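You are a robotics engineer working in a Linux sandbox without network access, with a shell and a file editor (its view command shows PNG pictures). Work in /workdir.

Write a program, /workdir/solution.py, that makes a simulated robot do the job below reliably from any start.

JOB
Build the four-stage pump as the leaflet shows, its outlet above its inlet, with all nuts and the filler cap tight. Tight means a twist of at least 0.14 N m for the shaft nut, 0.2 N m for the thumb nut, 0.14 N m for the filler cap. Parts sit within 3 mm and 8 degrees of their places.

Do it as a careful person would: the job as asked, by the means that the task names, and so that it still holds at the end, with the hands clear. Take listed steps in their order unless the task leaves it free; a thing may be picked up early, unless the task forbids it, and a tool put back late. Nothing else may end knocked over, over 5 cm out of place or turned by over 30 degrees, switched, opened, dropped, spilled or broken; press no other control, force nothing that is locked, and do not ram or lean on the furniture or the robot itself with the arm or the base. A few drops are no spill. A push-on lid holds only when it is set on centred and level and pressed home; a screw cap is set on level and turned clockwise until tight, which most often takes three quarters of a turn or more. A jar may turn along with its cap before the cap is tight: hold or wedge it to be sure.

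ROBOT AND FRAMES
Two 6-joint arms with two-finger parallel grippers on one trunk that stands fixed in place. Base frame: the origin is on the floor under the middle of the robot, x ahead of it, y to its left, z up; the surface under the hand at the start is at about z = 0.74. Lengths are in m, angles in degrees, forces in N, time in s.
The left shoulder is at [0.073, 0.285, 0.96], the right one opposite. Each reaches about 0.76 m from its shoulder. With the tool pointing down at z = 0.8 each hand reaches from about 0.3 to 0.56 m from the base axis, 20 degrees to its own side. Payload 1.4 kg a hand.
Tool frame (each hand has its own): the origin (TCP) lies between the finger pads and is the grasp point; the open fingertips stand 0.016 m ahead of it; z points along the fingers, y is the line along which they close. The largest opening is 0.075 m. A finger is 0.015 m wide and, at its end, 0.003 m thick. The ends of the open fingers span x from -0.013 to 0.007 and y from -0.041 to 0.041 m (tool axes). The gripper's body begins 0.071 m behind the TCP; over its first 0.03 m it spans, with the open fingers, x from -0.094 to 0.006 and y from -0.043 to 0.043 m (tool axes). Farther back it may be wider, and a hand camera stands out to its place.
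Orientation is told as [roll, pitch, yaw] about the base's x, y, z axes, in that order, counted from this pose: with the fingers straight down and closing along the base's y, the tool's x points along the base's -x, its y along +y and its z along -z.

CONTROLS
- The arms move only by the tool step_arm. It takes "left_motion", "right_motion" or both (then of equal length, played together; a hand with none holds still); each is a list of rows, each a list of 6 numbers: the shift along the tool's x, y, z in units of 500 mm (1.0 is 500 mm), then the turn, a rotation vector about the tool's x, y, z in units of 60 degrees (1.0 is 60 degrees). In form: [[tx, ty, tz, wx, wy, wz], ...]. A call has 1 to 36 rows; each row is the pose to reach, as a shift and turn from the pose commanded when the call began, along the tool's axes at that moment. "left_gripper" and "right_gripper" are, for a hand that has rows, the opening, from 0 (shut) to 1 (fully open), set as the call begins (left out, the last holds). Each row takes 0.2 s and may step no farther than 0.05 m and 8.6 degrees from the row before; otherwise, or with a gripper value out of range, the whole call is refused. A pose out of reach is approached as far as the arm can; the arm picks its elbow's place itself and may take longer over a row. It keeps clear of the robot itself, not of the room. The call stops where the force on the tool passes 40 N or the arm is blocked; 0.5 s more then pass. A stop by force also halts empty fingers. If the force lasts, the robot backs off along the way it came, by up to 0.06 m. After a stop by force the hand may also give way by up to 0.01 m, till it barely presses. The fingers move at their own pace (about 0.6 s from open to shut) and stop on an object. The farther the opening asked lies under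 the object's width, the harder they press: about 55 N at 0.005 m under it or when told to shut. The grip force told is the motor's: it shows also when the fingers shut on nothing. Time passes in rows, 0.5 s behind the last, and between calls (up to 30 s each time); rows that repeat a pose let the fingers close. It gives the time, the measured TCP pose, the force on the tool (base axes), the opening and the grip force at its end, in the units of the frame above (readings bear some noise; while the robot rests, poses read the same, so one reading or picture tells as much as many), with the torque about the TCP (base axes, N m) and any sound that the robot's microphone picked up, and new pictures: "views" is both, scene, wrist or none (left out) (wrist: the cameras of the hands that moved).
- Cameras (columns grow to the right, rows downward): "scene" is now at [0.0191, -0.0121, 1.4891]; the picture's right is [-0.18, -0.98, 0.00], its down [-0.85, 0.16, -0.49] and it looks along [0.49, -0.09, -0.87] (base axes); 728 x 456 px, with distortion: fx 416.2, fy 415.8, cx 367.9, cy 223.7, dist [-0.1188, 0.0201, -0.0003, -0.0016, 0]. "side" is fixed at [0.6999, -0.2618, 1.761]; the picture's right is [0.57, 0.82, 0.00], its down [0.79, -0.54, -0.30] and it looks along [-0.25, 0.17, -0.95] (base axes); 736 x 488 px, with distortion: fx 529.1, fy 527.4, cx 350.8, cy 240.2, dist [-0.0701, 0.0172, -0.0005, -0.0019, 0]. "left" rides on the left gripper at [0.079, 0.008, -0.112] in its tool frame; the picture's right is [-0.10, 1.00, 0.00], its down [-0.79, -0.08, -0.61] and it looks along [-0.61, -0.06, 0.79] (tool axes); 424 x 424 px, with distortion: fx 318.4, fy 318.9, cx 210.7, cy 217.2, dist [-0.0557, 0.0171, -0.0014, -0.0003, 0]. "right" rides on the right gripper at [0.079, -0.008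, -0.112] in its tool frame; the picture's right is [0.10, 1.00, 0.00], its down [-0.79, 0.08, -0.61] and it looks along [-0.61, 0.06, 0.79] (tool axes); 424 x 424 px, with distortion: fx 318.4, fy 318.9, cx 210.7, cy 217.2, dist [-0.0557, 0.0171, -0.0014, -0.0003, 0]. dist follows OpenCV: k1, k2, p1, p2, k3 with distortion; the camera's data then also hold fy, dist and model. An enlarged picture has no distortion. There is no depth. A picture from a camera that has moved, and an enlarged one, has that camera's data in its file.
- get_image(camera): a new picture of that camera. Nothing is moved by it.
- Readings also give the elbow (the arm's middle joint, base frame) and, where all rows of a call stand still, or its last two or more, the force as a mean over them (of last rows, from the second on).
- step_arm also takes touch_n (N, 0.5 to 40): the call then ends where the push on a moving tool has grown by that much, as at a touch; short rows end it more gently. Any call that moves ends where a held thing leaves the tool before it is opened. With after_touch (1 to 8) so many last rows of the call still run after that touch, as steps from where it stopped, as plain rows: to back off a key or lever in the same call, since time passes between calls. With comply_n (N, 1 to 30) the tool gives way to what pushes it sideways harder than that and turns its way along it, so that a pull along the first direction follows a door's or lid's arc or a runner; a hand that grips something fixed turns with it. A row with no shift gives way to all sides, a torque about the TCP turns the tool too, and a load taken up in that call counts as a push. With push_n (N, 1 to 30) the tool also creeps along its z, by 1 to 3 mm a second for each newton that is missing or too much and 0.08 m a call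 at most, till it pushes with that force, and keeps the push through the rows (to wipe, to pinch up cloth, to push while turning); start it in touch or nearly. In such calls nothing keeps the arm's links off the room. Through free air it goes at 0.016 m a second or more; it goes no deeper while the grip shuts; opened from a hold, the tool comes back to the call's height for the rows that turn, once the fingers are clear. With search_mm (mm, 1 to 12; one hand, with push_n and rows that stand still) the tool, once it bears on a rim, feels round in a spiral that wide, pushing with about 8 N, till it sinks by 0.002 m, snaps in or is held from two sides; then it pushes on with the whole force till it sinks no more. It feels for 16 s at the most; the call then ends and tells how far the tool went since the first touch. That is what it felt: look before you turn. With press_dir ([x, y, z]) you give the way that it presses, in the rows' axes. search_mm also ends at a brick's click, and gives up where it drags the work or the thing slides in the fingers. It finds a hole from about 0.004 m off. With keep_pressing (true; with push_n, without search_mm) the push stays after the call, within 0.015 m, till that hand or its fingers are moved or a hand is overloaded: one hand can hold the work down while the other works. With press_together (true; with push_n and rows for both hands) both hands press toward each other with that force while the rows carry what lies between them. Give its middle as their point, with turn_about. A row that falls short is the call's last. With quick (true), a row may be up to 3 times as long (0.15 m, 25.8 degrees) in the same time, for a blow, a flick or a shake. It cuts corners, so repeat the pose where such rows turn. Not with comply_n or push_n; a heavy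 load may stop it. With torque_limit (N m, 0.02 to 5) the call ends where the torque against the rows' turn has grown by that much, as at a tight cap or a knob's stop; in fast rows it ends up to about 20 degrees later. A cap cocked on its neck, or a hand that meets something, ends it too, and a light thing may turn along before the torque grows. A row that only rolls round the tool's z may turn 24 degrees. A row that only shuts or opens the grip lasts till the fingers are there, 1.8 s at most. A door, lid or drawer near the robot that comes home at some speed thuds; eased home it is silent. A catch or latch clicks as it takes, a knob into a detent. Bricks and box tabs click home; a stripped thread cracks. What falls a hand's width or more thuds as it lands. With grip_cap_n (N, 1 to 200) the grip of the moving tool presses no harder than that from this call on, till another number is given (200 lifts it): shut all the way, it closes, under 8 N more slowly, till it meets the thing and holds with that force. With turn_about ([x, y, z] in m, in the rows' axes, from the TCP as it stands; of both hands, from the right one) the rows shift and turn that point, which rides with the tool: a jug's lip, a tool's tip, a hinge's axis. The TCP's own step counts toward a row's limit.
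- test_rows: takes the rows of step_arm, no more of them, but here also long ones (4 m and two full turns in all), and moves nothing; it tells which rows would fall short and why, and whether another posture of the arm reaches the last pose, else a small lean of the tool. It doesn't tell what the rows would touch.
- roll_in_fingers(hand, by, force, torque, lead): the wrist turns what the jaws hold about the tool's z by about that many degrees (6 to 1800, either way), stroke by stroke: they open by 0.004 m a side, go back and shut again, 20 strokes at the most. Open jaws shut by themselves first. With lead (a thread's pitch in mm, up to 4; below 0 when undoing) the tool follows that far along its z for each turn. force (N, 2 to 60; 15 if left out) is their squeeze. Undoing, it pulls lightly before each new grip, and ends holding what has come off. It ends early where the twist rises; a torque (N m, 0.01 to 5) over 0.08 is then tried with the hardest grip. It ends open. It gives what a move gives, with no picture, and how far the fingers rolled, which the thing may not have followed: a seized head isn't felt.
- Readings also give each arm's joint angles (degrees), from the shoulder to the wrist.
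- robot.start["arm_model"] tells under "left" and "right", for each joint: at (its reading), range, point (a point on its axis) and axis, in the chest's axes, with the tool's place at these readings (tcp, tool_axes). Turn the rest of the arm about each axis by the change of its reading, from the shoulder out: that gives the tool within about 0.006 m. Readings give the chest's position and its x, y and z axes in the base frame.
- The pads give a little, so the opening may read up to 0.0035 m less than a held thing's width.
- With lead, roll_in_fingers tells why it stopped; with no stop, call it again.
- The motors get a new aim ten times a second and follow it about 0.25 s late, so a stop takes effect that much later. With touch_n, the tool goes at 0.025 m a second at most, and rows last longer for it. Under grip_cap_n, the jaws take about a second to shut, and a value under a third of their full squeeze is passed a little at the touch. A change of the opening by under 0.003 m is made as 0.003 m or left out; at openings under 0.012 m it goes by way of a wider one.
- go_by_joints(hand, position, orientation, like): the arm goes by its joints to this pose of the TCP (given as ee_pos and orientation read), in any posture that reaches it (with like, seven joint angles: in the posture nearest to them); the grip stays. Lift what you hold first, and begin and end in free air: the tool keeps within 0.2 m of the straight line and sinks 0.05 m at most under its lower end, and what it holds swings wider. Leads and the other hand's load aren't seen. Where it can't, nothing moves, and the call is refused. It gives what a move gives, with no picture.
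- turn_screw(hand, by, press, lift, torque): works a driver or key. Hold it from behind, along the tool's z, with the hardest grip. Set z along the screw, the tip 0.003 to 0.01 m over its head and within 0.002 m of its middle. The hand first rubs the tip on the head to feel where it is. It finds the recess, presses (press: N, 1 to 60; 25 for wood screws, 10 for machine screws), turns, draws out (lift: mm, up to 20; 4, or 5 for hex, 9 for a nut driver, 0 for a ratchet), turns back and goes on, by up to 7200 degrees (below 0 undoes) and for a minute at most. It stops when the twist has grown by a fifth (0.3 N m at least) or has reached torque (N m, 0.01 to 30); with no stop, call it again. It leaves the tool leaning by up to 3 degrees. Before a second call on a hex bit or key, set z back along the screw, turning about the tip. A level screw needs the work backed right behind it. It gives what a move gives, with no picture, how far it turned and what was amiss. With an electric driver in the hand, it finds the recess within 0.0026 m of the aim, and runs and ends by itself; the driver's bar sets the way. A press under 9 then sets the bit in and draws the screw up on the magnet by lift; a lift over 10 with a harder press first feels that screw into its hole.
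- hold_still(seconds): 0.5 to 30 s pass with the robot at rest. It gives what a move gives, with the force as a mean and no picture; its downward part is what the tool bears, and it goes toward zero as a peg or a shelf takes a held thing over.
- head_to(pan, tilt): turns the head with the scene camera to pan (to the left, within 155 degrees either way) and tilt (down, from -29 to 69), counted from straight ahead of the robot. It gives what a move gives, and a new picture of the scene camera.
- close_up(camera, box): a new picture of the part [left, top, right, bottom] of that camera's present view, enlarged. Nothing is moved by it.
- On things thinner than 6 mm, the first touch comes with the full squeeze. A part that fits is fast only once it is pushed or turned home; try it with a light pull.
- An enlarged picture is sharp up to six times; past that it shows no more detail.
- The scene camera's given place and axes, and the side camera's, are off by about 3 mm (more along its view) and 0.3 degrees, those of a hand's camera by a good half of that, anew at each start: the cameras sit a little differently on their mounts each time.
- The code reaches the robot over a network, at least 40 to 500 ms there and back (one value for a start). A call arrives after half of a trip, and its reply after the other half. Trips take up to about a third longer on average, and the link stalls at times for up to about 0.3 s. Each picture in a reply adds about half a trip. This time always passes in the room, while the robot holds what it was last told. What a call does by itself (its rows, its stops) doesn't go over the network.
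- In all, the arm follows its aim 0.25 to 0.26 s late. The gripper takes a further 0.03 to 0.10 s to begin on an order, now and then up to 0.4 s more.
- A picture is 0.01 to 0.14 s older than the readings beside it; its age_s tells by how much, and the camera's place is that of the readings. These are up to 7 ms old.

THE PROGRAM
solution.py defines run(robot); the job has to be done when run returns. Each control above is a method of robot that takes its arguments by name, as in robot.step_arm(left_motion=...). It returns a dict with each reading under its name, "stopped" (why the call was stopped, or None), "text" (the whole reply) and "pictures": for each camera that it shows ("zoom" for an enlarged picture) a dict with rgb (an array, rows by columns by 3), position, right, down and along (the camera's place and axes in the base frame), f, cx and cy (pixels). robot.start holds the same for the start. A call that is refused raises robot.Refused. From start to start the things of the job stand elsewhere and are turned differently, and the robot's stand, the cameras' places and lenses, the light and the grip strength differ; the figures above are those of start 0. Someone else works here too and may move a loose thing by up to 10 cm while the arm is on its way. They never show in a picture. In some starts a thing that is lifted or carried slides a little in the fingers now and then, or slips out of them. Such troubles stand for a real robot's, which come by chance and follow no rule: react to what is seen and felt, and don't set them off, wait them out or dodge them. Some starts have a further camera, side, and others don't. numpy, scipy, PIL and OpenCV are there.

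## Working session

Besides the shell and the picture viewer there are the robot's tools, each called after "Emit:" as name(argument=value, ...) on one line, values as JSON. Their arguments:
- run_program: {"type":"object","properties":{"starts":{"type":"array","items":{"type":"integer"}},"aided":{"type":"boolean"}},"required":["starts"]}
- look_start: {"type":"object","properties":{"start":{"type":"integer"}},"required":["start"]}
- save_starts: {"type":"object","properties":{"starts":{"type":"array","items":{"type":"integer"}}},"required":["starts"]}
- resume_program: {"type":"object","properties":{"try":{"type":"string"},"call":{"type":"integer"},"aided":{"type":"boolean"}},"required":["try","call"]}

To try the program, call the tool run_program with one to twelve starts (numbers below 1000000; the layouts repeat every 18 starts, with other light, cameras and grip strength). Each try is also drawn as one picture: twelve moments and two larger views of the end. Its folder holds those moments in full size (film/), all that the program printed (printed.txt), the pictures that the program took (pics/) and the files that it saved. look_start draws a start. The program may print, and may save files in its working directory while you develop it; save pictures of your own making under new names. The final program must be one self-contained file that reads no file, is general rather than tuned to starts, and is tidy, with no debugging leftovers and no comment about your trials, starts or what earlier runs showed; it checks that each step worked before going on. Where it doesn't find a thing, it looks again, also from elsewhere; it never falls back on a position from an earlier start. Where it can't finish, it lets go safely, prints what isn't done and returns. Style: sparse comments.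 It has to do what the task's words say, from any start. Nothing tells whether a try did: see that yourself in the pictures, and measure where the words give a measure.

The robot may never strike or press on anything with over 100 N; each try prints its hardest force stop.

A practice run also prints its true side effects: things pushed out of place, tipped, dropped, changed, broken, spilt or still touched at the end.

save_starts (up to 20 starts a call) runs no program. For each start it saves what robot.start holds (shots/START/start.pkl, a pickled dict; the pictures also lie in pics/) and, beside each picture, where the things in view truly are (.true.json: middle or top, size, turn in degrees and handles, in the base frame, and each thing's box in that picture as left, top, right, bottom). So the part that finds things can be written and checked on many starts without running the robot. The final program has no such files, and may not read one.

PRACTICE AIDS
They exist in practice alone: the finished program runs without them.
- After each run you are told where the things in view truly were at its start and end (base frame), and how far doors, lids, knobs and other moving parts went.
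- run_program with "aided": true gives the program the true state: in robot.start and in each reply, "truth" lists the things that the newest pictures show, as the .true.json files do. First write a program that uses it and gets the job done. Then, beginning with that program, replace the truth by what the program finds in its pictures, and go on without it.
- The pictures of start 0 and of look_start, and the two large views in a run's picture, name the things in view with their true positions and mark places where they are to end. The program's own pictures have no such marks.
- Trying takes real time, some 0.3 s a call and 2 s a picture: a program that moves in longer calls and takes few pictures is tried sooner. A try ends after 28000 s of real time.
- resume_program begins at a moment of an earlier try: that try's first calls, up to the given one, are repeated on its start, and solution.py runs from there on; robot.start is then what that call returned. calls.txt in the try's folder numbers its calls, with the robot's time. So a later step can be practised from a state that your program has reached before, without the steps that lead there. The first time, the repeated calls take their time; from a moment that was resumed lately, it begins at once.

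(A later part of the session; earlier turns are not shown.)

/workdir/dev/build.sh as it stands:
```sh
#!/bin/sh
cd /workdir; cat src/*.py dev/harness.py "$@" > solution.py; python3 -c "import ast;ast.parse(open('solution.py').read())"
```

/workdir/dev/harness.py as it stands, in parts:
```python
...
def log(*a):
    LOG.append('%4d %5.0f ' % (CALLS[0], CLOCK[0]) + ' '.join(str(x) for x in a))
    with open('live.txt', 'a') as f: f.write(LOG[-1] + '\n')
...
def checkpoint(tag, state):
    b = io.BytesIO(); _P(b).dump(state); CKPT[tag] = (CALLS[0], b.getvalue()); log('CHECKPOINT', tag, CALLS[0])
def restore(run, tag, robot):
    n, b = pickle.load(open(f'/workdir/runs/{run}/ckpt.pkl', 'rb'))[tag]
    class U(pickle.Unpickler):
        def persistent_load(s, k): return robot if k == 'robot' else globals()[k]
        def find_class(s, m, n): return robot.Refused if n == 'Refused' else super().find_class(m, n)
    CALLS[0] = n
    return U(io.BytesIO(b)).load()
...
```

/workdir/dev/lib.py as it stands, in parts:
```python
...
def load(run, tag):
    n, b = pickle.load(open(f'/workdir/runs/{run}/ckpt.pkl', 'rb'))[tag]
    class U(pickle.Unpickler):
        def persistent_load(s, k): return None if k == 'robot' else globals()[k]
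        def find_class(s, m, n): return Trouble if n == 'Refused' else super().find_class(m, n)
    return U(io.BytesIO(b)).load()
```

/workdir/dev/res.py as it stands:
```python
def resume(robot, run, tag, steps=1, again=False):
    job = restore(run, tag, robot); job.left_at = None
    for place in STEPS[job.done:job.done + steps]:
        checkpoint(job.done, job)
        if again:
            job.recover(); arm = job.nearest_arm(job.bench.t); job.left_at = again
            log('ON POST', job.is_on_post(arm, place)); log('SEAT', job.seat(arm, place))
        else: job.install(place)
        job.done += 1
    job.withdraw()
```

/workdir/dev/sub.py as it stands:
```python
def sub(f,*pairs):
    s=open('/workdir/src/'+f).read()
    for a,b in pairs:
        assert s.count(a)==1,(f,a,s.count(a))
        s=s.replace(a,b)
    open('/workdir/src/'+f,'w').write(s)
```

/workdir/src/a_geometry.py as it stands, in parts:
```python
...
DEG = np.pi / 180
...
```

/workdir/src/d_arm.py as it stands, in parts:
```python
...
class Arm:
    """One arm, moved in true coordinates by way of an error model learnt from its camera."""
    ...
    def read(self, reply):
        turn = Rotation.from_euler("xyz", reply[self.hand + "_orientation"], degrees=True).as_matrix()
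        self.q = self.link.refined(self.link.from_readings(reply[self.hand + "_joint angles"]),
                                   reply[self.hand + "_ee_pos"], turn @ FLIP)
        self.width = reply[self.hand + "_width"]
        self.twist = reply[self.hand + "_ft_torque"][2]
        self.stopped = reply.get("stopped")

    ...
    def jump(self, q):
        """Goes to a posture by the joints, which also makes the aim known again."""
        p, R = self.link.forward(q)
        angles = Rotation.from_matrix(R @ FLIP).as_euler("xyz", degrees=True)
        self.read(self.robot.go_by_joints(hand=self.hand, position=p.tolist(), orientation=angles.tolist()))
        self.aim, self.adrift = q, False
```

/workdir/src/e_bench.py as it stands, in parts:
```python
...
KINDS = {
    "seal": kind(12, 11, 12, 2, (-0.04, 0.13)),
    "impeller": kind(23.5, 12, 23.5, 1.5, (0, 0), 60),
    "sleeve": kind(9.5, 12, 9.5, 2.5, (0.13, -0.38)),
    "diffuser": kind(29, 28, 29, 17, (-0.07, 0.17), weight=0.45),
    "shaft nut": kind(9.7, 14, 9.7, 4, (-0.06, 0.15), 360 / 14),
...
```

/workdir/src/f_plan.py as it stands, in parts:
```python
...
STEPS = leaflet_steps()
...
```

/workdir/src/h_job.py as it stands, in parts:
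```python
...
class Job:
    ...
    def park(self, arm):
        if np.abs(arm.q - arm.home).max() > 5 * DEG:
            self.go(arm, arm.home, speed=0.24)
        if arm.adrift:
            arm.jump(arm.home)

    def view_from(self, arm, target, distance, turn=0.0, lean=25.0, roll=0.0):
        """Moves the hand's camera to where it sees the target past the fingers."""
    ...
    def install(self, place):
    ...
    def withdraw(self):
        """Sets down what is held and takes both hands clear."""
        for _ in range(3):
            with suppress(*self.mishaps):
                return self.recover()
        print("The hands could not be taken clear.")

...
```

```bash
cd /workdir; awk '$1>=760 && $1<=872' runs/045_start333/log.txt | cut -c1-260; python3 - <<'E'
import pickle, numpy as np
np.set_printoptions(precision=2, suppress=True, linewidth=220)
M=pickle.load(open('/workdir/runs/045_start333/moves.pkl','rb'))
for m in M:
    if 785<=m[0]<=826: print(m[0], m[1], 'goal',np.degrees(m[4]),'aim-goal',np.degrees(m[5]-m[4]),'q-aim',np.degrees(m[6]-m[5]))
E
```

```text
 761  1264 pump 0.60 [-0.27  0.29  1.31] [-0.02  0.02  0.09]
 768  1275 pump 0.62 [0.19 0.64 0.78] [0.03 0.01 0.11]
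 769  1275 on post shaft nut 0.74 [  0.1    0.39 142.34] [ 0.14  0.13 -2.73]
 804  1314 CHECKPOINT 12 804
 804  1314 go left spare 2.0 13.300399697354207
 807  1318 identify [0.55 0.14] 8 None 0.42
 807  1318 go left spare 2.0 20.364624457359316
 809  1324 sight diffuser 0.73 [-0.61 -0.56  1.62] [ 0.08  0.23 -0.01]
 809  1324 plan diffuser left {'cost': 5.666, 'lean': 57.5, 'pick': 0.175, 'place': 0.175, 'lowest': 0.125}
 810  1325 go left spare 2.0 9.882635838320622
 812  1328 sight diffuser 0.77 [-0.29  0.93  0.05] [ 0.08  0.46 -0.03]
 823  1348 TROUBLE the fingers do not get round the diffuser
 823  1348 CHECKPOINT t12.0 823
 824  1349 go left spare 1.9 8.603008865347276
 828  1354 identify [0.55 0.14] 8 None 0.42
 830  1354 identify [0.55 0.14] 8 None 0.42
 830  1354 go left spare 2.0 13.883152054548264
 832  1363 sight diffuser 0.76 [-0.07 -0.21  0.4 ] [ 0.06  0.36 -0.03]
 832  1363 plan diffuser left {'cost': 7.17, 'lean': 57.5, 'pick': 15.175, 'place': 0.175, 'lowest': 0.125}
 833  1364 go left spare 1.8 9.512593047618866
 835  1367 sight diffuser 0.74 [-0.07  1.15 -0.23] [ 0.06  0.54 -0.05]
 846  1385 TROUBLE the fingers do not get round the diffuser
 846  1385 CHECKPOINT t12.1 846
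 847  1386 go left spare 2.0 6.839149101605782
 851  1392 identify [0.55 0.14] 8 None 0.42
 853  1392 identify [0.55 0.14] 8 None 0.42
 853  1392 go left spare 5.0 30.007162140607836
 855  1400 sight diffuser 0.77 [-0.05 -2.86 -0.1 ] [ 0.1   0.25 -0.12]
 855  1400 plan diffuser left {'cost': 7.726, 'lean': 57.5, 'pick': -14.825, 'place': 0.175, 'lowest': 0.125}
 856  1401 go left spare 2.0 9.88260324203051
 858  1404 sight diffuser 0.73 [0.05 0.73 0.02] [ 0.17  0.22 -0.12]
 869  1422 TROUBLE the fingers do not get round the diffuser
 869  1422 CHECKPOINT t12.2 869
 870  1423 go left spare 0.4 8.141968800654778
804 left goal [-29.82  49.59 -41.61 -33.84  10.59  14.59] aim-goal [-0.12  0.33 -0.22  0.2   0.25  0.22] q-aim [-0.17 -0.7   0.81 -0.7  -0.43 -0.99]
805 left goal [ 47.9  -17.1   28.85 -30.86  -6.03 -16.89] aim-goal [ 0.12 -0.33  0.22 -0.2  -0.25 -0.22] q-aim [-0.19  2.31 -1.8  -0.34 -0.33 -0.95]
808 left goal [  0.56  73.33 -52.45 -75.71   1.03  -3.25] aim-goal [-0.12  0.33 -0.22 -0.2   0.25  0.22] q-aim [-0.35  2.08 -5.42  3.33 -0.72 -0.37]
811 left goal [  0.5   74.59 -43.24 -88.72   1.06  -3.17] aim-goal [ 0.12 -0.33  0.22 -0.2   0.25  0.22] q-aim [-0.45  1.3  -3.41  2.08 -0.58 -0.39]
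813 left goal [  0.64  75.7  -45.37 -86.68   0.72  -3.36] aim-goal [ 0.48  0.33  0.88 -0.8   0.6   0.4 ] q-aim [-0.68  1.43 -3.5   1.71 -0.53 -0.35]
814 left goal [  0.59  74.98 -43.1  -89.25   0.98  -3.22] aim-goal [ 0.48 -1.32  0.88 -0.8   0.53  0.35] q-aim [-0.51  2.16 -3.36  1.55 -0.6  -0.23]
815 left goal [  0.59  74.98 -43.1  -89.25   0.98  -3.22] aim-goal [ 0.48 -1.32  0.88 -0.8   0.6  -0.22] q-aim [-0.51  2.08 -3.29  1.66 -0.53  0.13]
816 left goal [  0.57  75.2  -43.83 -88.39   1.05  -3.31] aim-goal [ 0.48 -1.32  0.88 -0.8   0.53 -0.13] q-aim [-0.48  1.86 -2.56  0.8  -0.54  0.13]
817 left goal [  0.57  75.2  -43.83 -88.39   1.05  -3.32] aim-goal [ 0.47 -1.32  0.88 -0.8   0.54 -0.13] q-aim [-0.47  1.69 -2.16  0.48 -0.54  0.13]
818 left goal [  0.58  76.93 -43.55 -90.75   0.99  -3.22] aim-goal [ 0.12  0.33  0.22 -0.2  -0.25  0.22] q-aim [-0.27  1.52 -3.85  2.03 -0.66 -0.42]
819 left goal [  0.58  76.93 -43.55 -90.75   0.99  -3.22] aim-goal [ 0.27 -1.32  0.88 -0.8   0.66  0.42] q-aim [-0.43  2.28 -3.66  1.82 -0.86 -0.32]
820 left goal [  0.64  77.19 -44.41 -89.73   0.79  -3.12] aim-goal [ 0.43 -1.32  0.88 -0.8   0.86  0.32] q-aim [-0.57  2.1  -4.18  2.19 -0.57 -0.22]
821 left goal [  0.58  77.56 -45.62 -88.34   1.08  -3.02] aim-goal [ 0.48 -1.32  0.88 -0.8   0.57  0.22] q-aim [-0.52  1.68 -2.86  0.83 -0.62 -0.24]
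822 left goal [  0.59  77.58 -45.66 -88.31   1.03  -3.04] aim-goal [ 0.48 -1.32  0.88 -0.8   0.62  0.24] q-aim [-0.52  1.67 -2.82  0.8  -0.62 -0.24]
823 left goal [  0.59  77.58 -45.66 -88.31   1.03  -3.04] aim-goal [ 0.48 -1.32  0.88 -0.8   0.62  0.24] q-aim [-0.52  1.66 -2.82  0.81 -0.62 -0.24]
825 left goal [ 47.9  -17.1   28.85 -30.86  -6.03 -16.89] aim-goal [ 0.12 -0.33  0.22  0.2  -0.25 -0.22] q-aim [-0.31  1.89 -1.23 -0.82 -0.44 -0.72]
```

```bash
cd /workdir; python3 - <<'E'
import pickle, numpy as np, glob
np.set_printoptions(precision=2, suppress=True, linewidth=220)
for n in (333,330,339,336):
    M=pickle.load(open('/workdir/runs/045_start%d/moves.pkl'%n,'rb'))
    L=[l for l in open('/workdir/runs/045_start%d/log.txt'%n) if 'CHECKPOINT' in l]
    print(n, [(l.split()[3], l.split()[4]) for l in L if l.split()[3] in ('10','11','12','13','16','17','18','end')])
    for m in M:
        g=np.degrees(m[4])
        if abs(abs(g[0])-47.9)<0.5 and abs(g[1]+17.1)<0.5 and m[0]>450: print('  ',m[0], m[1], 'q-aim',np.degrees(m[6]-m[5]))
E
awk '$1>=700 && $1<=762' runs/045_start333/log.txt | cut -c1-200
```

```text
333 [('10', '485'), ('11', '562'), ('12', '804')]
   486 left q-aim [-0.27 -0.27  0.37 -0.35  0.13  0.1 ]
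   508 left q-aim [-0.11  0.53 -0.24  0.23  0.25  0.1 ]
   514 left q-aim [-0.25  0.32 -0.01  0.11 -0.08 -0.01]
   563 right q-aim [ 0.13  0.29 -0.57  0.02 -0.12 -0.26]
   597 right q-aim [ 0.13  0.1   0.29 -0.44 -0.12 -0.05]
   805 left q-aim [-0.19  2.31 -1.8  -0.34 -0.33 -0.95]
   825 left q-aim [-0.31  1.89 -1.23 -0.82 -0.44 -0.72]
   848 left q-aim [-0.41  1.9  -1.38 -0.65 -0.27 -0.24]
   871 left q-aim [-0.6   1.56 -1.22 -0.76 -0.46 -0.35]
   894 left q-aim [-0.13  1.86 -0.91 -1.07 -0.61 -0.82]
   917 left q-aim [-0.72  1.75 -1.19 -0.62 -0.42  0.02]
   940 left q-aim [ 0.01  1.53 -0.45 -1.23 -0.55 -0.72]
   963 left q-aim [-0.25  1.93 -0.71 -1.47 -0.77 -0.78]
330 [('10', '495'), ('11', '549'), ('12', '745'), ('13', '1281'), ('16', '1452'), ('17', '1591'), ('18', '1835'), ('end', '1953')]
   458 right q-aim [ 0.33  0.03  0.3  -0.33 -0.23 -0.12]
   496 left q-aim [-0.73  0.71 -1.09  0.24  0.42  0.43]
   550 left q-aim [ 0.14  0.15 -0.76  0.42 -0.03 -0.19]
   597 right q-aim [ 0.43 -0.22  0.28 -0.02 -0.21 -0.31]
   746 left q-aim [-0.11  2.74 -2.15 -0.07 -0.96 -0.79]
   767 left q-aim [ 0.13  2.53 -1.12 -1.26 -1.1  -1.  ]
   1225 left q-aim [-0.5   1.71 -0.46 -0.53 -0.59 -0.2 ]
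   1282 left q-aim [ 0.33  1.8  -1.64 -0.12 -1.09 -1.16]
   1343 left q-aim [-0.23  1.5  -1.62  0.07 -0.88 -0.61]
   1399 left q-aim [ 0.35  1.78 -1.47 -0.17 -1.12 -0.9 ]
   1453 left q-aim [ 0.25  1.45 -1.25 -0.17 -1.08 -0.88]
   1592 left q-aim [-0.03  1.44 -1.07 -0.61 -0.88 -0.69]
   1740 right q-aim [ 0.2  -0.08 -0.14 -0.14 -0.11 -0.13]
   1836 left q-aim [ 0.14  1.52 -1.11 -0.55 -1.1  -1.3 ]
   1866 right q-aim [ 0.02  0.56 -0.57 -0.15 -0.07 -0.03]
   1952 left q-aim [-0.05  0.31 -0.26 -0.1   0.1  -0.39]
   2088 left q-aim [-0.63  1.16 -0.59 -0.38  0.02 -0.36]
339 [('10', '466'), ('11', '515'), ('12', '719'), ('13', '766'), ('16', '951'), ('17', '1096'), ('18', '1329'), ('end', '1445')]
   467 left q-aim [-0.17  0.12  0.22 -0.56  0.05 -0.  ]
   516 right q-aim [ 0.36  0.25 -0.88  0.64 -0.13 -0.43]
   567 right q-aim [-0.28 -0.    0.04 -0.32  0.15  0.15]
   720 left q-aim [-1.21  3.04 -1.94 -1.   -0.28  0.1 ]
   767 right q-aim [-0.72 -0.01  0.12 -0.46  0.23  0.33]
   786 left q-aim [-0.64  2.59 -0.86 -1.3  -1.09 -1.05]
   864 left q-aim [-1.09  2.48 -1.36 -1.12 -0.64 -0.03]
   902 left q-aim [-0.44  2.34 -0.76 -1.72 -0.81 -0.79]
   952 left q-aim [-0.65  2.46 -1.79 -0.36 -0.72 -0.46]
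   1097 left q-aim [-1.    2.69 -1.05 -1.57 -0.61 -0.07]
   1330 left q-aim [-0.22  0.24  0.14 -0.45 -0.24 -0.3 ]
   1444 left q-aim [-0.11 -0.03  0.16 -0.3  -0.02 -0.13]
   1572 left q-aim [-0.73  1.71 -0.85 -0.77  0.15 -0.24]
336 [('10', '439'), ('11', '473'), ('12', '652'), ('13', '711'), ('16', '844'), ('17', '969'), ('18', '1179'), ('end', '1296')]
   474 right q-aim [ 0.14  0.52 -0.5  -0.25 -0.08 -0.24]
   506 right q-aim [ 0.49  0.66 -0.42 -0.26 -0.42 -0.38]
   653 left q-aim [-0.54  0.99 -0.62 -0.62 -0.61  0.27]
   712 left q-aim [ 0.03  0.64 -0.34 -0.54 -0.58 -0.19]
   764 left q-aim [-0.47  0.98 -0.7  -0.47 -0.38  0.1 ]
   800 left q-aim [-0.99  0.94 -0.64 -0.63 -0.16  0.48]
   845 left q-aim [ 0.12  0.56 -0.44 -0.15 -0.86 -0.58]
   970 left q-aim [ 0.27  0.9  -0.19 -0.81 -0.7  -0.61]
   1180 left q-aim [ 0.19  0.43 -0.68  0.25 -0.19 -0.14]
   1295 left q-aim [-0.25  0.08 -0.31  0.21 -0.05 -0.08]
   1427 left q-aim [-1.03  3.48  0.34 -4.25 -1.23 -0.1 ]
 702  1154 stroke z 144.0 to -64 True [ 1.22  1.3  -1.88] 0.07
 706  1163 stroke z 143.7 to -64 True [ 1.12  1.73 -0.75] 0.12
 710  1173 stroke z 143.5 to -64 True [ 0.81  1.53 -1.03] 0.03
 714  1185 stroke z 143.2 to -64 True [ 1.68  2.02 -1.22] 0.05
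 718  1198 stroke z 142.9 to -63 True [ 1.07  2.21 -4.36] 0.14
 722  1206    >> step_arm stopped in row 4 (left hand): the torque grew by the amount asked; the commanded pose is now the measured one stopped in row 4 (left hand): the torque grew by the amount aske
 722  1206 stroke z 142.6 to 1 False [0.91 2.49 0.4 ] -0.03
 726  1212    >> step_arm stopped in row 5 (left hand): the torque grew by the amount asked; the commanded pose is now the measured one stopped in row 5 (left hand): the torque grew by the amount aske
 726  1212 stroke z 142.6 to -0 False [0.78 1.48 1.18] -0.12
 727  1213 go left spare 1.8 7.0593621870187615
 730  1217 pump 0.63 [0.69 1.73 0.79] [-0.11  0.12  0.04]
 731  1217 on post shaft nut 0.61 [ -0.14   0.02 142.41] [-0.28  0.1   6.38]
 731  1217 strokes left 27.5 -0.8249632541822791 -48.82496325418228
 731  1217 go left spare 2.0 14.48389461716016
 733  1220 pump 0.56 [0.22 1.58 0.65] [-0.21  0.02 -0.07]
 735  1223 pump 0.61 [-0.57  0.17  0.79] [-0.07 -0.02  0.03]
 737  1225 pump 0.62 [-0.16  0.22  0.85] [0.05 0.06 0.06]
 747  1241 wring shaft nut [0.31 0.32 0.22 0.27 0.2  0.18 0.3  0.37] [ 1.22 -0.57 -1.15]
 758  1258 wring shaft nut [0.18 0.29 0.34 0.34 0.27 0.19 0.15 0.34] [ 0.95 -0.79 -0.85]
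 759  1259 go left spare 2.0 1.407053722968468
 761  1264 pump 0.60 [-0.27  0.29  1.31] [-0.02  0.02  0.09]
```

```bash
cd /workdir; for n in 307 233 326 330 332 333 336 339; do echo $n; grep "on post impeller" runs/045_start$n/log.txt | awk '{print $1,$6,$7,$8,$9,$10,$11,$12,$13,$14}' | tr '\n' ';'; echo; grep -h "wring shaft" runs/045_start$n/log.txt | cut -c1-90; head -1 runs/045_start$n/printed.txt; done; sed -n 1,110p src/c_models.py
```

```text
307
147 0.60 [ 0.66 -0.15 57.74] [ 0.4 0.64 30.34];288 0.60 [ 0.26 0.71 81.84] [-0.26 0.76 30.27] ;421 0.60 [ 0.65 0.46 105.81] [-0.24 0.82 30.12] ;554 0.67 [ 0.22 0.28 129.16] [-0.15 0.61 30.6 ];
 719  1009 wring shaft nut [0.08 0.17 0.28 0.29 0.49 0.26 0.13 0.15] [0.21 0.98 0.92]
 730  1024 wring shaft nut [0.26 0.12 0.11 0.3  0.33 0.45 0.21 0.12] [0.66 1.14 0.21]
11 left z 142.5 base 0.06 -0:-14/-0 2:11/-2 4:20/-1 7:16/2 9:26/2 12:34/2 15:26/-0 19:16/0 22:18/3 25:12/6
233
156 0.62 [ 0.61 0.14 57.59] [ 0.29 0.3 31.04];329 0.65 [ 0.3 0.03 81.88] [ 0.26 0.15 29.8;473 0.62 [ 0.63 -0.09 105.81] [ 0.36 0.25 30.06];578 0.68 [ 0.53 0.25 129.77] [-0.13 0.61 28.85] ;
 811  1263 wring shaft nut [0.19 0.19 0.18 0.22 0.28 0.27 0.24 0.15] [ 2.47 -0.48  0.66]
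 822  1279 wring shaft nut [0.26 0.23 0.22 0.12 0.28 0.3  0.28 0.21] [ 1.75 -0.19 -0.22]
11 left z 142.7 base 0.05 0:-8/-1 1:26/-1 4:26/-2 7:24/-2 11:4/1 13:14/4 17:10/4 20:7/5 23:10/9 26:6/13
326
148 0.60 [ 0.58 -0.27 57.65] [ 0.67 0.5 30.16];267 0.65 [ 0.31 0.48 81.55] [-0.14 0.72 29.62] ;402 0.64 [ 0.33 0.43 105.45] [-0.15 0.73 30.13] ;522 0.64 [ 0.64 0.25 129.21] [-0.13 0.65 30.31] ;
 676  1170 wring shaft nut [0.15 0.25 0.32 0.29 0.31 0.07 0.1  0.23] [-0.35 -1.11 -0.24]
 687  1188 wring shaft nut [0.19 0.15 0.23 0.26 0.31 0.29 0.15 0.18] [ 0.7  -2.58 -1.95]
11 left z 142.1 base 0.04 -0:-7/5 2:13/6 5:14/12 8:9/15 10:16/16 13:25/16 16:28/17 19:35/19 22:28/18 25:24/18
330
165 0.61 [ 0.61 -0.39 57.72] [ 0.67 0.52 30.18];307 0.62 [ 0.56 -0.15 81.66] [ 0.51 0.5 30.13];423 0.62 [ 0.24 0.5 105.66] [-0.1 0.63 29.67] ;549 0.64 [ 0.49 -0.26 129.18] [ 0.51 0.59 30.04];
 695  1102 wring shaft nut [0.26 0.44 0.34 0.23 0.18 0.28 0.55 0.35] [ 0.33 -1.24 -0.87]
 706  1118 wring shaft nut [0.11 0.36 0.45 0.35 0.41 0.2  0.23 0.36] [ 0.74 -1.7   0.73]
11 left z 142.2 base 0.04 0:-7/2 2:24/2 4:29/2 7:37/2 9:40/3 12:40/4 15:35/4 18:32/5 22:28/5 25:22/5
332
120 0.62 [ 0.73 -0.28 57.96] [ 0.43 0.49 30.2;307 0.64 [ 0.76 0.17 81.29] [ 0.43 0.49 29.83];424 0.66 [ 0.22 0.31 105.86] [-0.3 0.65 28.98] ;564 0.64 [ 0.71 -0.23 129.13] [ 0.38 0.48 29.81];
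 842  1295 wring shaft nut [0.06 0.09 0.28 0.26 0.32 0.28 0.27 0.13] [ 1.64 -2.44  2.21]
 853  1311 wring shaft nut [0.29 0.28 0.11 0.13 0.26 0.28 0.31 0.18] [ 0.99 -1.96  0.35]
11 left z 142.3 base 0.04 0:4/2 2:18/2 5:17/2 8:18/2 11:15/1 14:12/1 16:28/3 19:33/3 22:31/2 25:32/2
333
136 0.63 [ 0.52 -0.21 57.72] [ 0.47 0.41 30.84];276 0.65 [ 0.54 0.02 81.75] [ 0.41 0.56 30.18];410 0.60 [ 0.72 0.04 105.49] [ 0.42 0.56 30.52];562 0.65 [ 0.29 0.45 129.6 ] [-0.16 0.65 30.19];
 747  1241 wring shaft nut [0.31 0.32 0.22 0.27 0.2  0.18 0.3  0.37] [ 1.22 -0.57 -1.15]
 758  1258 wring shaft nut [0.18 0.29 0.34 0.34 0.27 0.19 0.15 0.34] [ 0.95 -0.79 -0.85]
11 left z 142.3 base 0.03 0:3/1 2:13/1 5:21/1 7:30/3 10:36/2 13:38/3 16:34/3 19:30/4 22:38/4 25:29/4
336
133 0.61 [ 0.65 -0.28 57.93] [ 0.64 0.44 30.77];265 0.60 [ 0.57 -0.11 81.76] [ 0.39 0.49 31.12];370 0.62 [ 0.57 -0.05 105.96] [ 0.47 0.48 31.12];473 0.63 [ 0.48 0.71 129.18] [-0.33 0.85 31.28] ;
 604   934 wring shaft nut [0.26 0.23 0.26 0.22 0.39 0.39 0.38 0.3 ] [0.65 0.19 0.19]
 615   949 wring shaft nut [0.28 0.41 0.36 0.32 0.27 0.28 0.36 0.46] [ 0.53  0.61 -0.24]
11 left z 142.1 base 0.02 0:-3/-0 1:23/0 4:27/1 7:30/1 10:42/1 13:31/2 16:29/2 19:24/2 23:19/2 26:15/2
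339
134 0.62 [ 0.92 0.66 57.69] [ 0.4 0.46 30.44];248 0.62 [ 0.18 0.54 81.92] [-0.26 0.73 30.16] ;363 0.61 [ -0.06 0.86 105.45] [-0.32 0.74 30.2 ];515 0.64 [ 0.51 0.51 129.31] [-0.32 0.93 30.56] ;
 665  1003 wring shaft nut [0.24 0.26 0.43 0.38 0.31 0.2  0.23 0.36] [ 1.43 -0.16 -1.41]
 676  1019 wring shaft nut [0.36 0.19 0.37 0.41 0.29 0.3  0.19 0.23] [ 0.6   1.33 -0.66]
11 left z 141.9 base 0.04 -0:-1/-3 2:16/-5 5:12/-7 8:20/-7 10:26/-6 12:42/-6 15:42/-6 18:36/-4 21:38/-3 24:36/-4


# ---------------------------------------------------------------- shapes, in mm

MM = 0.001
NEAR, FAR, ROUND = 0, 180, None

# A finger along its length (tool z): its thickness and its far edge (tool x); the near edge is straight.
FINGER = np.array([[15.2, 2.63, -6], [10, 3.64, -10], [0, 5.42, -18], [-10, 7.11, -25], [-20, 10.96, -32],
                   [-35, 17.36, -50], [-55, 23, -85]])
FINGER_NEAR = 6.0
FINGER_BALLS = 64
FINGER_INNER = np.array([[14, -6.2], [10, -9.75], [3, -16.2], [-6, -22.3], [-16, -28.6]])

# Pump frame: origin on the table under the shaft, x away from the robot.
PUMP = SimpleNamespace(
    fixture_x=66.1, fixture_y=78.1, fixture_low=8.6, fixture_top=8.0, screw_x=58.0, screw_y=70.0, screw_r=4.25,
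    screw_top=9.8, plate_x=49.05, plate_y=61.4, plate_low=11.4, plate_top=17.9, body_r=32.8, body_top=53.0,
    ring_outer=24.4, ring_low=54.15, ring_inner=20.7, ring_top=57.55, inlet_x=49.4, inlet_z=34.15, inlet_r=10.8,
    rod_y=50.0, rod_r=3.75, rod_thread=178.7, rod_top=197.2, thread_r=3.72, tip_r=2.6, hex_r=5.72, hex_top=136.0,
    shaft_thread=143.05, shaft_top=154.45)

IMPELLER = SimpleNamespace(
    disc_r=23.5, disc_top=2.25, hub_r=9.1, hub_top=12.0, hex_r=6.1, vane_at=29.4, vane_sweep=4.16, vane_curl=-0.017,
    vane_top=9.1, vane_half=0.9, vane_end=22.3)

HEAD = SimpleNamespace(
    body_r=28.7, shoulder=21.0, top_r=25.95, top=23.65, ear_y=50.0, ear_r=11.8, ear_low=14.15, hole_r=4.4,
    arm_half=9.9, boss_r=12.3, boss_top=32.3, neck_r=8.95, neck_tip=7.9, neck_top=40.0, port_x=46.0, port_z=13.2,
    port_r=10.35)

# Turned parts: rims as (radius, height, the half that shows), walls as (radius, low, high), knurl as (lobes, depth).
TURNED = {
    "seal": ([[11.72, 11, ROUND], [6.3, 11, ROUND], [12.04, 8.27, NEAR], [11.96, 0.1, NEAR]],
             [[12, 8.5, 10.7], [12, 0.3, 2.5]], None),
    "sleeve": ([[9.06, 11.8, FAR], [9.61, 11.39, NEAR], [7.02, 12.04, NEAR], [6.1, 10.91, FAR], [9.58, 0.42, NEAR]],
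               [[9.5, 1, 11]], None),
    "collar": ([[8.88, 7.8, FAR], [9.08, 7.79, NEAR], [5.28, 8.08, NEAR], [4.46, 7.1, FAR], [9.01, 0.22, NEAR]],
               [[9, 0.6, 7.4]], None),
    "diffuser": ([[29.02, 0.23, NEAR], [29.07, 23.62, NEAR], [23.46, 28, ROUND], [21.73, 28.3, FAR],
                  [10.4, 28.05, ROUND], [12.09, 28.03, NEAR]], [[29, 1, 23]], None),
    "shaft nut": ([[8.88, 14, ROUND], [9.74, 13.21, NEAR], [4.54, 14, ROUND], [9.74, 0.3, NEAR]],
                  [[9.6, 1, 13]], [14, 0.029]),
    "thumb nut": ([[12.85, 14, FAR], [13.1, 13.7, NEAR], [4.6, 14.07, ROUND], [13.1, 4.25, NEAR]],
                  [[12.98, 5, 13.5]], [16, 0.031]),
    "cap": ([[13.31, 14, ROUND], [14.59, 12.85, NEAR], [14.6, 0.3, NEAR]], [[14.47, 1, 12.5]], [18, 0.034]),
}


def in_metres(edges):
    return np.vstack(edges) * ([MM] * 3 + [1] * 8)


def polyline(points, channel=ANY, sign=0, n=1):
    """Edges along a chain of points that has its outside on the right, seen from above."""
    a, b = np.repeat(points[:-1], n, axis=0), np.repeat(points[1:], n, axis=0)
    share = np.tile((np.arange(n) + 0.5) / n, len(points) - 1)[:, None]
    return edge_points(a + share * (b - a), unit(b - a), unit(np.cross(b - a, UP)), channel, sign)


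def turned_edges(kind, eye):
    rims, walls, knurl = TURNED[kind]
    eye = eye / MM
    edges = [flanks([0, 0], r, low, high, eye, n=int(high - low) // 2 + 2) for r, low, high in walls]
    for r, z, half in rims:
        if knurl:
            k = np.arange(2 * knurl[0] + 1)
            rim = polyline(r * (1 - knurl[1] * (k % 2))[:, None] * toward(k * 180 / knurl[0]) + z * UP)
        else:
            rim = ring(z * UP, r, n=40)
        shown = half is ROUND or np.abs(wrap(bearing(rim) - bearing(eye) - half)) < 80
        edges.append(rim[shown].reshape(-1, rim.shape[1]))
    return in_metres(edges)


def impeller_edges(eye):
    d, eye = IMPELLER, eye / MM
    front = bearing(eye)
    edges = [ring([0, 0, 0], d.disc_r, n=24, middle=front, half=85),
             ring(d.disc_top * UP, d.disc_r, n=16, middle=front, half=70),
             ring(d.hub_top * UP, d.hub_r, LIGHT, -1, 30),
             polyline(d.hex_r * toward(np.arange(7) * 60) + d.hub_top * UP, LIGHT, 1, 4)]
    r = np.linspace(10.5, d.vane_end, 7)[:, None]
    for k in range(6):
        spine = r * toward(60 * k + d.vane_at + (r[:, 0] - 16) * (d.vane_sweep + d.vane_curl * (r[:, 0] - 16)))
        side = unit(np.cross(np.gradient(spine, axis=0), UP)) * d.vane_half
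        spine = spine + d.vane_top * UP
        edges += [polyline(spine + side, LIGHT, -1), polyline((spine - side)[::-1], LIGHT, -1)]
    return unhidden(in_metres(edges), eye * MM, [np.array([0, 0, d.hub_r, 0, d.hub_top]) * MM])


def head_solids():
    d = HEAD
    cylinders = [[0, 0, d.body_r, 0, d.shoulder], [0, 0, d.top_r, 0, d.top], [0, 0, d.boss_r, 0, d.boss_top],
                 [0, 0, d.neck_r, 0, d.neck_top - 1], [0, d.ear_y, d.ear_r, d.ear_low, d.top],
                 [0, -d.ear_y, d.ear_r, d.ear_low, d.top]]
    boxes = [[[-d.arm_half, -d.ear_y, d.ear_low], [d.arm_half, d.ear_y, d.top]],
             [[1 - d.port_x, -8, d.port_z - 8], [0, 8, d.port_z + 8]]]
    return np.array(cylinders) * MM, np.array(boxes) * MM


def head_edges(eye):
    d, eye = HEAD, eye / MM
    front = bearing(eye)
    edges = [ring([0, 0, 0], d.body_r, GREEN, -1, 20, front, 80),
             flanks([0, 0], d.body_r, 1, d.shoulder - 1, eye, GREEN, -1, 6),
             ring(d.top * UP, d.top_r, ANY, 0, 16, 180, 60), ring(d.top * UP, d.top_r, ANY, 0, 16, 0, 60),
             ring(d.neck_top * UP, d.neck_tip, ANY, 0, 14, front + 180, 70),
             ring(d.boss_top * UP, d.neck_r, GREEN, 1, 10, front, 70),
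             flanks([0, 0], d.neck_r, d.boss_top + 1, d.neck_top - 1, eye, ANY, 0, 3),
```

```bash
cd /workdir; sed -n 110,210p src/c_models.py; ls runs/045_start333/film | head -30; tail -5 runs/045_start333/calls.txt | cut -c1-300
```

```text
             flanks([0, 0], d.neck_r, d.boss_top + 1, d.neck_top - 1, eye, ANY, 0, 3),
             ring(d.boss_top * UP, d.boss_r, ANY, 0, 12, front, 70)]
    for s in (-1, 1):
        ear = np.array([0, s * d.ear_y, 0])
        edges += [ring(ear + d.top * UP, d.ear_r, ANY, 0, 22, 90 * s, 115),
                  ring(ear + d.top * UP, d.hole_r, ANY, 0, 14),
                  ring(ear + d.ear_low * UP, d.ear_r, ANY, 0, 12, bearing(eye - ear), 80),
                  flanks(ear, d.ear_r, d.ear_low + 1, d.top - 1, eye, GREEN, -1, 3)]
        edges += [line([x, s * 29, d.top], [x, s * 42, d.top], [x, 0, 0], n=5) for x in (-d.arm_half, d.arm_half)]
        across = s * unit(np.cross(eye - d.port_z * UP, EYE[0]))
        rim = d.port_z * UP + d.port_r * across
        edges.append(line(rim - [31, 0, 0], rim - [d.port_x - 2, 0, 0], across, GREEN, -1, 6))
    edges.append(ring([-d.port_x, 0, d.port_z], d.port_r - 0.5, ANY, 0, 20, axes=EYE[1:]))
    return unhidden(in_metres(edges), eye * MM, *head_solids())


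def part_edges(kind):
    return {"impeller": impeller_edges, "head": head_edges}.get(kind) or (lambda eye: turned_edges(kind, eye))


def base_solids():
    d = PUMP
    cylinders = [[0, 0, d.body_r, 0, d.body_top], [0, 0, 5, 0, d.hex_top]]
    boxes = [[[1 - d.inlet_x, -13, d.inlet_z - 11], [0, 13, d.inlet_z + 11]],
             [[1 - d.plate_x, 1 - d.plate_y, d.plate_low], [d.plate_x - 1, d.plate_y - 1, d.plate_top - 1]]]
    for s in (-1, 1):
        cylinders += [[0, s * d.rod_y, d.rod_r, 0, d.rod_top - 2], [0, s * d.rod_y, 8, 0, d.plate_top + 16]]
        boxes += [[[s * 56 - 7, -18, 0], [s * 56 + 7, 18, 20]], [[-16, s * 68 - 7, 0], [16, s * 68 + 7, 20]]]
    return np.array(cylinders) * MM, np.array(boxes) * MM


def base_edges(eye):
    d, eye = PUMP, eye / MM
    front = bearing(eye)
    plates = [([d.plate_x, d.plate_y], d.plate_low, d.plate_top, GREEN, -1, 20),
              ([d.fixture_x, d.fixture_y], d.fixture_low, d.fixture_top, WARM, 1, 16)]
    threads = [(0, d.shaft_thread, d.shaft_top)] + [(y, d.rod_thread, d.rod_top) for y in (d.rod_y, -d.rod_y)]
    edges = []
    for s in (-1, 1):
        for half, low, top, channel, sign, n in plates:
            for i in (0, 1):
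                middle = s * half[i] * EYE[i] + (low if eye[i] * s > half[i] else top) * UP
                reach = (half[1 - i] - 4) * EYE[1 - i]
                edges.append(line(middle - reach, middle + reach, s * EYE[i], channel, sign, n))
        edges += [ring([s * d.screw_x, y, d.screw_top], d.screw_r, LIGHT, 1, 8) for y in (-d.screw_y, d.screw_y)]
        rod = np.array([0, s * d.rod_y, 0])
        edges.append(flanks(rod, d.rod_r, 40, d.rod_thread - 2, eye, n=24))
    for y, low, top in threads:
        facing = bearing(eye - [0, y, 0])
        edges += [flanks([0, y], d.thread_r, low + 1, top - 2, eye, n=4),
                  ring([0, y, top], d.tip_r, ANY, 0, 6, facing + 180, 55),
                  ring([0, y, low], d.rod_r, ANY, 0, 4, facing, 55)]
    corners = d.hex_r * toward(30 + 60 * np.arange(6))
    order = np.argsort(wrap(bearing(corners - eye) - front - 180))
    edges += [line(c + 60 * UP, c + (d.hex_top - 1) * UP, c, n=16) for c in corners[order[[0, -1]]]]
    edges += [ring(d.ring_low * UP, d.ring_outer, GREEN, 1, 20, front, 73),
              ring(d.ring_top * UP, d.ring_inner, GREEN, -1, 20, front, 73),
              ring(d.body_top * UP, d.body_r, ANY, 0, 24, front + 180, 75),
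              flanks([0, 0], d.body_r, 28, d.body_top - 3, eye, n=5),
              ring([-d.inlet_x, 0, d.inlet_z], d.inlet_r, RED, -1, 24, axes=EYE[1:])]
    return unhidden(in_metres(edges), eye * MM, *base_solids())


def finger_edges(width):
    edges = []
    for s in (-1, 1):
        outer = np.c_[np.full(6, FINGER_NEAR), s * (width / MM / 2 + FINGER[:6, 1]), FINGER[:6, 0]]
        inner = np.c_[FINGER_INNER[:, 1], np.full(5, s * width / MM / 2), FINGER_INNER[:, 0]]
        edges += [line(a, b, [0, s, 0], LIGHT, 1, 5) for a, b in zip(outer[:-1], outer[1:])]
        edges += [line(a, b, [0, -s, 0], LIGHT, 1, 5) for a, b in zip(inner[:-1], inner[1:])]
        edges.append(line(outer[0] - [0, s * 2, 0], outer[0], UP, LIGHT, 1, 4))
    edges = in_metres(edges)
    return lambda eye: edges


def finger_solids(width):
    """Convex pieces of the hand that show in its own camera."""
    stations = np.array([[[x, width / MM / 2 + y, z] for x in (FINGER_NEAR, far) for y in (0, thick)]
                         for z, thick, far in FINGER])
    pieces = [stations[k:k + 2].reshape(-1, 3) * [1, s, 1] for k in range(len(stations) - 1) for s in (-1, 1)]
    rail = np.array([[x, y, z] for x in (-94, 6) for y in (-70, 70) for z in (-60, -80)])
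    return [piece * MM for piece in pieces + [rail]]


@lru_cache(maxsize=None)
def hand_balls(width_mm):
    """Balls (x, y, z, radius) that fill the hand; the fingers' come first."""
    balls = []
    for z in (13, 7, 0, -8, -17, -28, -40, -50):
        thick, far = (np.interp(-z, -FINGER[:, 0], FINGER[:, k]) for k in (1, 2))
        r = thick / 2
        for x in np.linspace(FINGER_NEAR - r, far + r, 4):
            balls += [[x, s * (width_mm / 2 + r), z, r] for s in (-1, 1)]
    balls += [[x, y, -70, 11] for x in np.linspace(-83, -5, 6) for y in np.linspace(-33, 33, 5)]
    balls += [[-44, 0, z, 33] for z in (-100, -125, -150)] + [[-44, 0, -175, 45], [-80, 0, -88, 17]]
    balls += [[x, 0, -112, 9] for x in (-5, 10, 25, 40, 55)] + [[86, y, -120, 14] for y in (-8, 8)]
    return np.array(balls) * MM
00_0s.png
01_50s.png
02_103s.png
03_168s.png
04_264s.png
05_409s.png
06_558s.png
07_731s.png
08_902s.png
09_1115s.png
10_1371s.png
11_1608s.png
980 1602.9 s step_arm
981 1604.2 s step_arm
982 1605.5 s step_arm
983 1606.8 s step_arm
984 1608.0 s step_arm
```

```bash
cd /workdir; cat src/e_bench.py | sed -n 1,75p; python3 - <<'E'
import json
d=json.load(open('/workdir/shots/307/pics/000_scene.true.json')) if __import__('os').path.exists('/workdir/shots/307/pics/000_scene.true.json') else None
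print(str(d)[:900])
E
ls shots/307 shots/307/pics
```

```text
# ---------------------------------------------------------------- what stands where

def kind(radius, height, waist, tips, hue, period=360.0, weight=0.0):
    """A part's size, the radius where it is gripped, the fingertips' height there, its colour and its symmetry."""
    return SimpleNamespace(radius=radius * MM, height=height * MM, waist=waist * MM, tips=tips * MM, period=period,
                           opening=(2 * waist + 11) * MM, release=(2 * waist + (6 if waist > 20 else 11)) * MM,
                           squeeze=(2 * waist - 8) * MM, hue=hue, weight=weight)


KINDS = {
    "seal": kind(12, 11, 12, 2, (-0.04, 0.13)),
    "impeller": kind(23.5, 12, 23.5, 1.5, (0, 0), 60),
    "sleeve": kind(9.5, 12, 9.5, 2.5, (0.13, -0.38)),
    "diffuser": kind(29, 28, 29, 17, (-0.07, 0.17), weight=0.45),
    "shaft nut": kind(9.7, 14, 9.7, 4, (-0.06, 0.15), 360 / 14),
    "head": kind(29, 40, 12.3, 26.5, (-1.2, 0), weight=2.1),
    "collar": kind(9, 8, 9, 1.5, (0.93, 0.08)),
    "thumb nut": kind(13, 14, 13, 4, (0.14, -0.54), 360 / 16, 0.3),
    "cap": kind(14.6, 14, 14.6, 3, (-0.06, 0.16), 360 / 18, 0.3),
}
CORNER = np.array([0.004, 0.0, 0.0155])
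OWN_BODY = [[0, 0, 0.158, 0.405, 0, 0.01, 0.885], [0.06, 0.3, 0, 0, 0, 0.06, 1.1], [0.06, -0.3, 0, 0, 0, 0.06, 1.1]]


class Part:
    def __init__(self, name, t, R=EYE):
        self.name, self.t, self.R = name, np.array(t, float), R

    @property
    def size(self):
        return KINDS[self.name]

    @property
    def yaw(self):
        return bearing(self.R[:, 0])

    def outline(self, margin=0.0):
        """Points round the part, for framing a picture."""
        r = self.size.radius
        flat = [r * toward(a) for a in range(0, 360, 45)]
        if self.name == "head":
            flat += [np.array(v) * MM for v in ([-47, 0, 0], [0, 63, 0], [0, -63, 0])]
        flat = np.array(flat) + margin * unit(np.array(flat))
        return self.t + np.vstack([flat - margin / 2 * UP, flat + (self.size.height + margin / 2) * UP]) @ self.R.T

    def blocks(self):
        """Upright rounded boxes: x, y, half length, half width, yaw, rounding, top."""
        x, y, z = self.t
        if self.name != "head":
            return [[x, y, 0, 0, 0, self.size.radius, z + self.size.height]]
        port = self.t - 0.03 * self.R[:, 0]
        top = z + HEAD.top * MM
        return [[x, y, 0, 0, 0, 0.029, top], [x, y, 0, 0.05, self.yaw, 0.012, top], [x, y, 0, 0, 0, 0.0123, z + 0.04],
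                [port[0], port[1], 0.016, 0.011, self.yaw, 0, top]]

    def balls(self):
        """Balls that fill the part."""
        r = min(self.size.radius, self.size.height / 2)
        spots = (self.size.radius - r) * toward(np.arange(0, 360, 45)) + r * UP
        if self.name == "head":
            r, port_and_ears = 0.013, [[-0.035, 0, 0], [0, 0.05, 0.006], [0, -0.05, 0.006]]
            spots = np.vstack([0.016 * toward(np.arange(0, 360, 45)), port_and_ears]) + r * UP
        return np.c_[self.t + spots @ self.R.T, np.full(len(spots), r)]

    def solids(self):
        """Cylinders and boxes that hide what lies behind, in the part's own frame."""
        if self.name == "head":
            return head_solids()
        tiers = {"impeller": [(22, 9), (9.1, 12)], "diffuser": [(29, 23.6), (23.4, 28)]}.get(self.name)
        tiers = np.array(tiers) * MM if tiers else [(self.size.radius * 0.96, self.size.height)]
        return np.array([[0, 0, r, 0, top] for r, top in tiers]), np.zeros((0, 2, 3))


{'time_s': 0.0, 'things': [{'name': 'shaft seal', 'centre': [0.391, -0.181, 0.749], 'size': [0.024, 0.024, 0.011], 'yaw': -85.0, 'tilt': 0, 'foot_top_z': [0.744, 0.755], 'box': [451, 238, 465, 252]}, {'name': 'impeller', 'centre': [0.568, -0.205, 0.746], 'size': [0.047, 0.047, 0.012], 'yaw': -156.0, 'tilt': 0, 'foot_top_z': [0.74, 0.752], 'box': [446, 161, 469, 181]}, {'name': 'shaft sleeve', 'centre': [0.396, -0.233, 0.75], 'size': [0.019, 0.019, 0.012], 'yaw': -85.0, 'tilt': 0, 'foot_top_z': [0.744, 0.756], 'box': [478, 236, 490, 247]}, {'name': 'diffuser', 'centre': [0.39, 0.383, 0.754], 'size': [0.058, 0.058, 0.028], 'yaw': -40.0, 'tilt': 0, 'foot_top_z': [0.74, 0.768], 'box': [144, 236, 179, 269]}, {'name': 'impeller', 'centre': [0.604, -0.007, 0.746], 'size': [0.047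, 0.047, 0.012], 'yaw': 23.0, 'tilt': 0, 'foot_top_z': [0.74, 0.752], 'box': [361, 151, 374, 169]}, {'name': 'shaft sl
shots/307:
pics
start.pkl

shots/307/pics:
000_left.json
000_left.png
000_left.true.json
000_right.json
000_right.png
000_right.true.json
000_scene.json
000_scene.png
000_scene.true.json
000_side.json
000_side.png
000_side.true.json
```

```bash
cd /workdir; sed -n 75,125p src/e_bench.py; python3 - <<'E'
exec(open('/workdir/dev/sub.py').read())
sub('h_job.py',("""        if arm.adrift:
            arm.jump(arm.home)

    def view_from""","""        if arm.adrift or np.abs(arm.q - arm.aim).max() > 1.4 * DEG:
            arm.jump(arm.home)

    def view_from"""))
E
cat > /tmp/m.py <<'E'
def main(robot):
    job = restore('045_start333', 11, robot); job.left_at = None
    grip = Arm.grip
    def spy(self, width):
        grip(self, width)
        if abs(width - KINDS['shaft nut'].opening) < 1e-6:
            robot.get_image(camera='scene')
            T = [t for t in robot.truth if t['name'] in ('impeller', 'shaft nut', 'shaft sleeve')] if isinstance(robot.truth, list) else robot.truth['things']
            log('TRUTH', [(t['name'][-5:], t['centre'][2], t['yaw']) for t in T if t['name'] in ('impeller', 'shaft nut', 'shaft sleeve') and t['centre'][2] > 0.79])
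    Arm.grip = spy
    job.install(STEPS[11]); job.done += 1
    checkpoint(12, job)
    job.install(STEPS[12]); job.done += 1
    job.withdraw()
E
dev/build.sh dev/res.py /tmp/m.py
```

```text
def grasp_pose(name, t, heading, lean):
    """The tool's pose with its fingertips beside a part that stands at t."""
    R = leaning(heading, lean)
    short = (3.1 - 0.06 * np.asarray(lean, float)[..., None]) * MM
    return t + KINDS[name].tips * UP - short * toward(heading) - R @ CORNER, R


def gaps(points, radii, blocks):
    """Least distance from each ball to the blocks."""
    x, y, long, wide, yaw, rounding, top = np.asarray(blocks, np.float32).T
    points = points.astype(np.float32)
    dx, dy, above = points[..., :1] - x, points[..., 1:2] - y, points[..., 2:] - top
    c, s = np.cos(yaw * np.float32(DEG)), np.sin(yaw * np.float32(DEG))
    along, across = np.abs(dx * c + dy * s) - long, np.abs(dy * c - dx * s) - wide
    beside = np.hypot(along.clip(min=0), across.clip(min=0)) - rounding
    outside = np.hypot(beside.clip(min=0), above.clip(min=0))
    return (outside + np.maximum(beside, above).clip(max=0)).min(-1) - radii


class Bench:
    """The pump, the loose parts and the tray."""

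    def __init__(self, t, R):
        self.t, self.R = t, R
        self.level = t[2]
        self.loose, self.built, self.tray, self.walls = [], [], [], []
        self.tabletop = None

    def at(self, y, z):
        return self.t + self.R @ [0, y, z]

    @property
    def yaw(self):
        return bearing(self.R[:, 0])

    def parts(self, name):
        return [part for part in self.loose if part.name == name]

    def solids(self):
        """What the built parts hide, in the pump's frame."""
        cylinders, boxes = [np.zeros((0, 5))], [np.zeros((0, 2, 3))]
        for part in self.built:
            t = (part.t - self.t) @ self.R
            own = part.solids()
            cylinders.append(own[0] + [t[0], t[1], 0, t[2], t[2]])
            boxes.append(own[1] + t)
        return np.vstack(cylinders), np.vstack(boxes)

    def edges(self):
        """Edge model of the pump as far as it is built."""
```

Emit:
resume_program(try="045_start333", call=562, aided=true)

```text
start 333: the program ran to its end; ended at 1351 s after 283 calls; force stops 0; side effects: none; picture: runs/046_start333/film.png
truly, at the start (base frame, m): shaft seal middle [0.481, -0.108, 0.749], turned -82.0 degrees; impeller middle [0.629, -0.137, 0.746], turned -109.0 degrees; shaft sleeve middle [0.489, -0.16, 0.75], turned -82.0 degrees; diffuser middle [0.494, 0.224, 0.754], turned -47.0 degrees; impeller middle [0.425, 0.001, 0.746], turned 96.0 degrees; shaft sleeve middle [0.496, -0.212, 0.75], turned -82.0 degrees; diffuser middle [0.656, 0.222, 0.754], turned -166.0 degrees; impeller middle [0.656, 0.049, 0.746], turned 123.0 degrees; shaft sleeve middle [0.504, -0.265, 0.75], turned -82.0 degrees; diffuser middle [0.387, 0.09, 0.754], turned 119.0 degrees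; impeller middle [0.663, -0.252, 0.746], turned -63.0 degrees; diffuser middle [0.761, 0.316, 0.754], turned 72.0 degrees; outlet head middle [0.491, 0.356, 0.76], turned 63.0 degrees; rod collar middle [0.427, -0.115, 0.748], turned -82.0 degrees; rod collar middle [0.434, -0.168, 0.748], turned -82.0 degrees; shaft nut middle [0.512, -0.317, 0.751], turned -82.0 degrees
truly, at the end (base frame, m): shaft seal middle [0.54, 0.05, 0.791], turned -37.0 degrees; impeller middle [0.54, 0.05, 0.827], turned -35.0 degrees; shaft sleeve middle [0.54, 0.05, 0.815], turned -46.0 degrees; diffuser middle [0.54, 0.05, 0.806], turned -37.0 degrees; impeller middle [0.54, 0.05, 0.803], turned 90.0 degrees; shaft sleeve middle [0.54, 0.05, 0.839], turned -84.0 degrees; diffuser middle [0.539, 0.051, 0.854], turned -156.0 degrees; impeller middle [0.54, 0.05, 0.875], turned 78.0 degrees; shaft sleeve middle [0.54, 0.05, 0.863], turned -88.0 degrees; diffuser middle [0.54, 0.05, 0.83], turned 154.0 degrees; impeller middle [0.54, 0.05, 0.851], turned 21.0 degrees; diffuser middle [0.54, 0.051, 0.878], turned 79.0 degrees; outlet head middle [0.491, 0.356, 0.76], turned 63.0 degrees; rod collar middle [0.427, -0.115, 0.748], turned -82.0 degrees; rod collar middle [0.434, -0.168, 0.748], turned -82.0 degrees; shaft nut middle [0.54, 0.05, 0.888], turned -111.0 degrees

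calls 845 clock 1351 real 578 cpu 10
```

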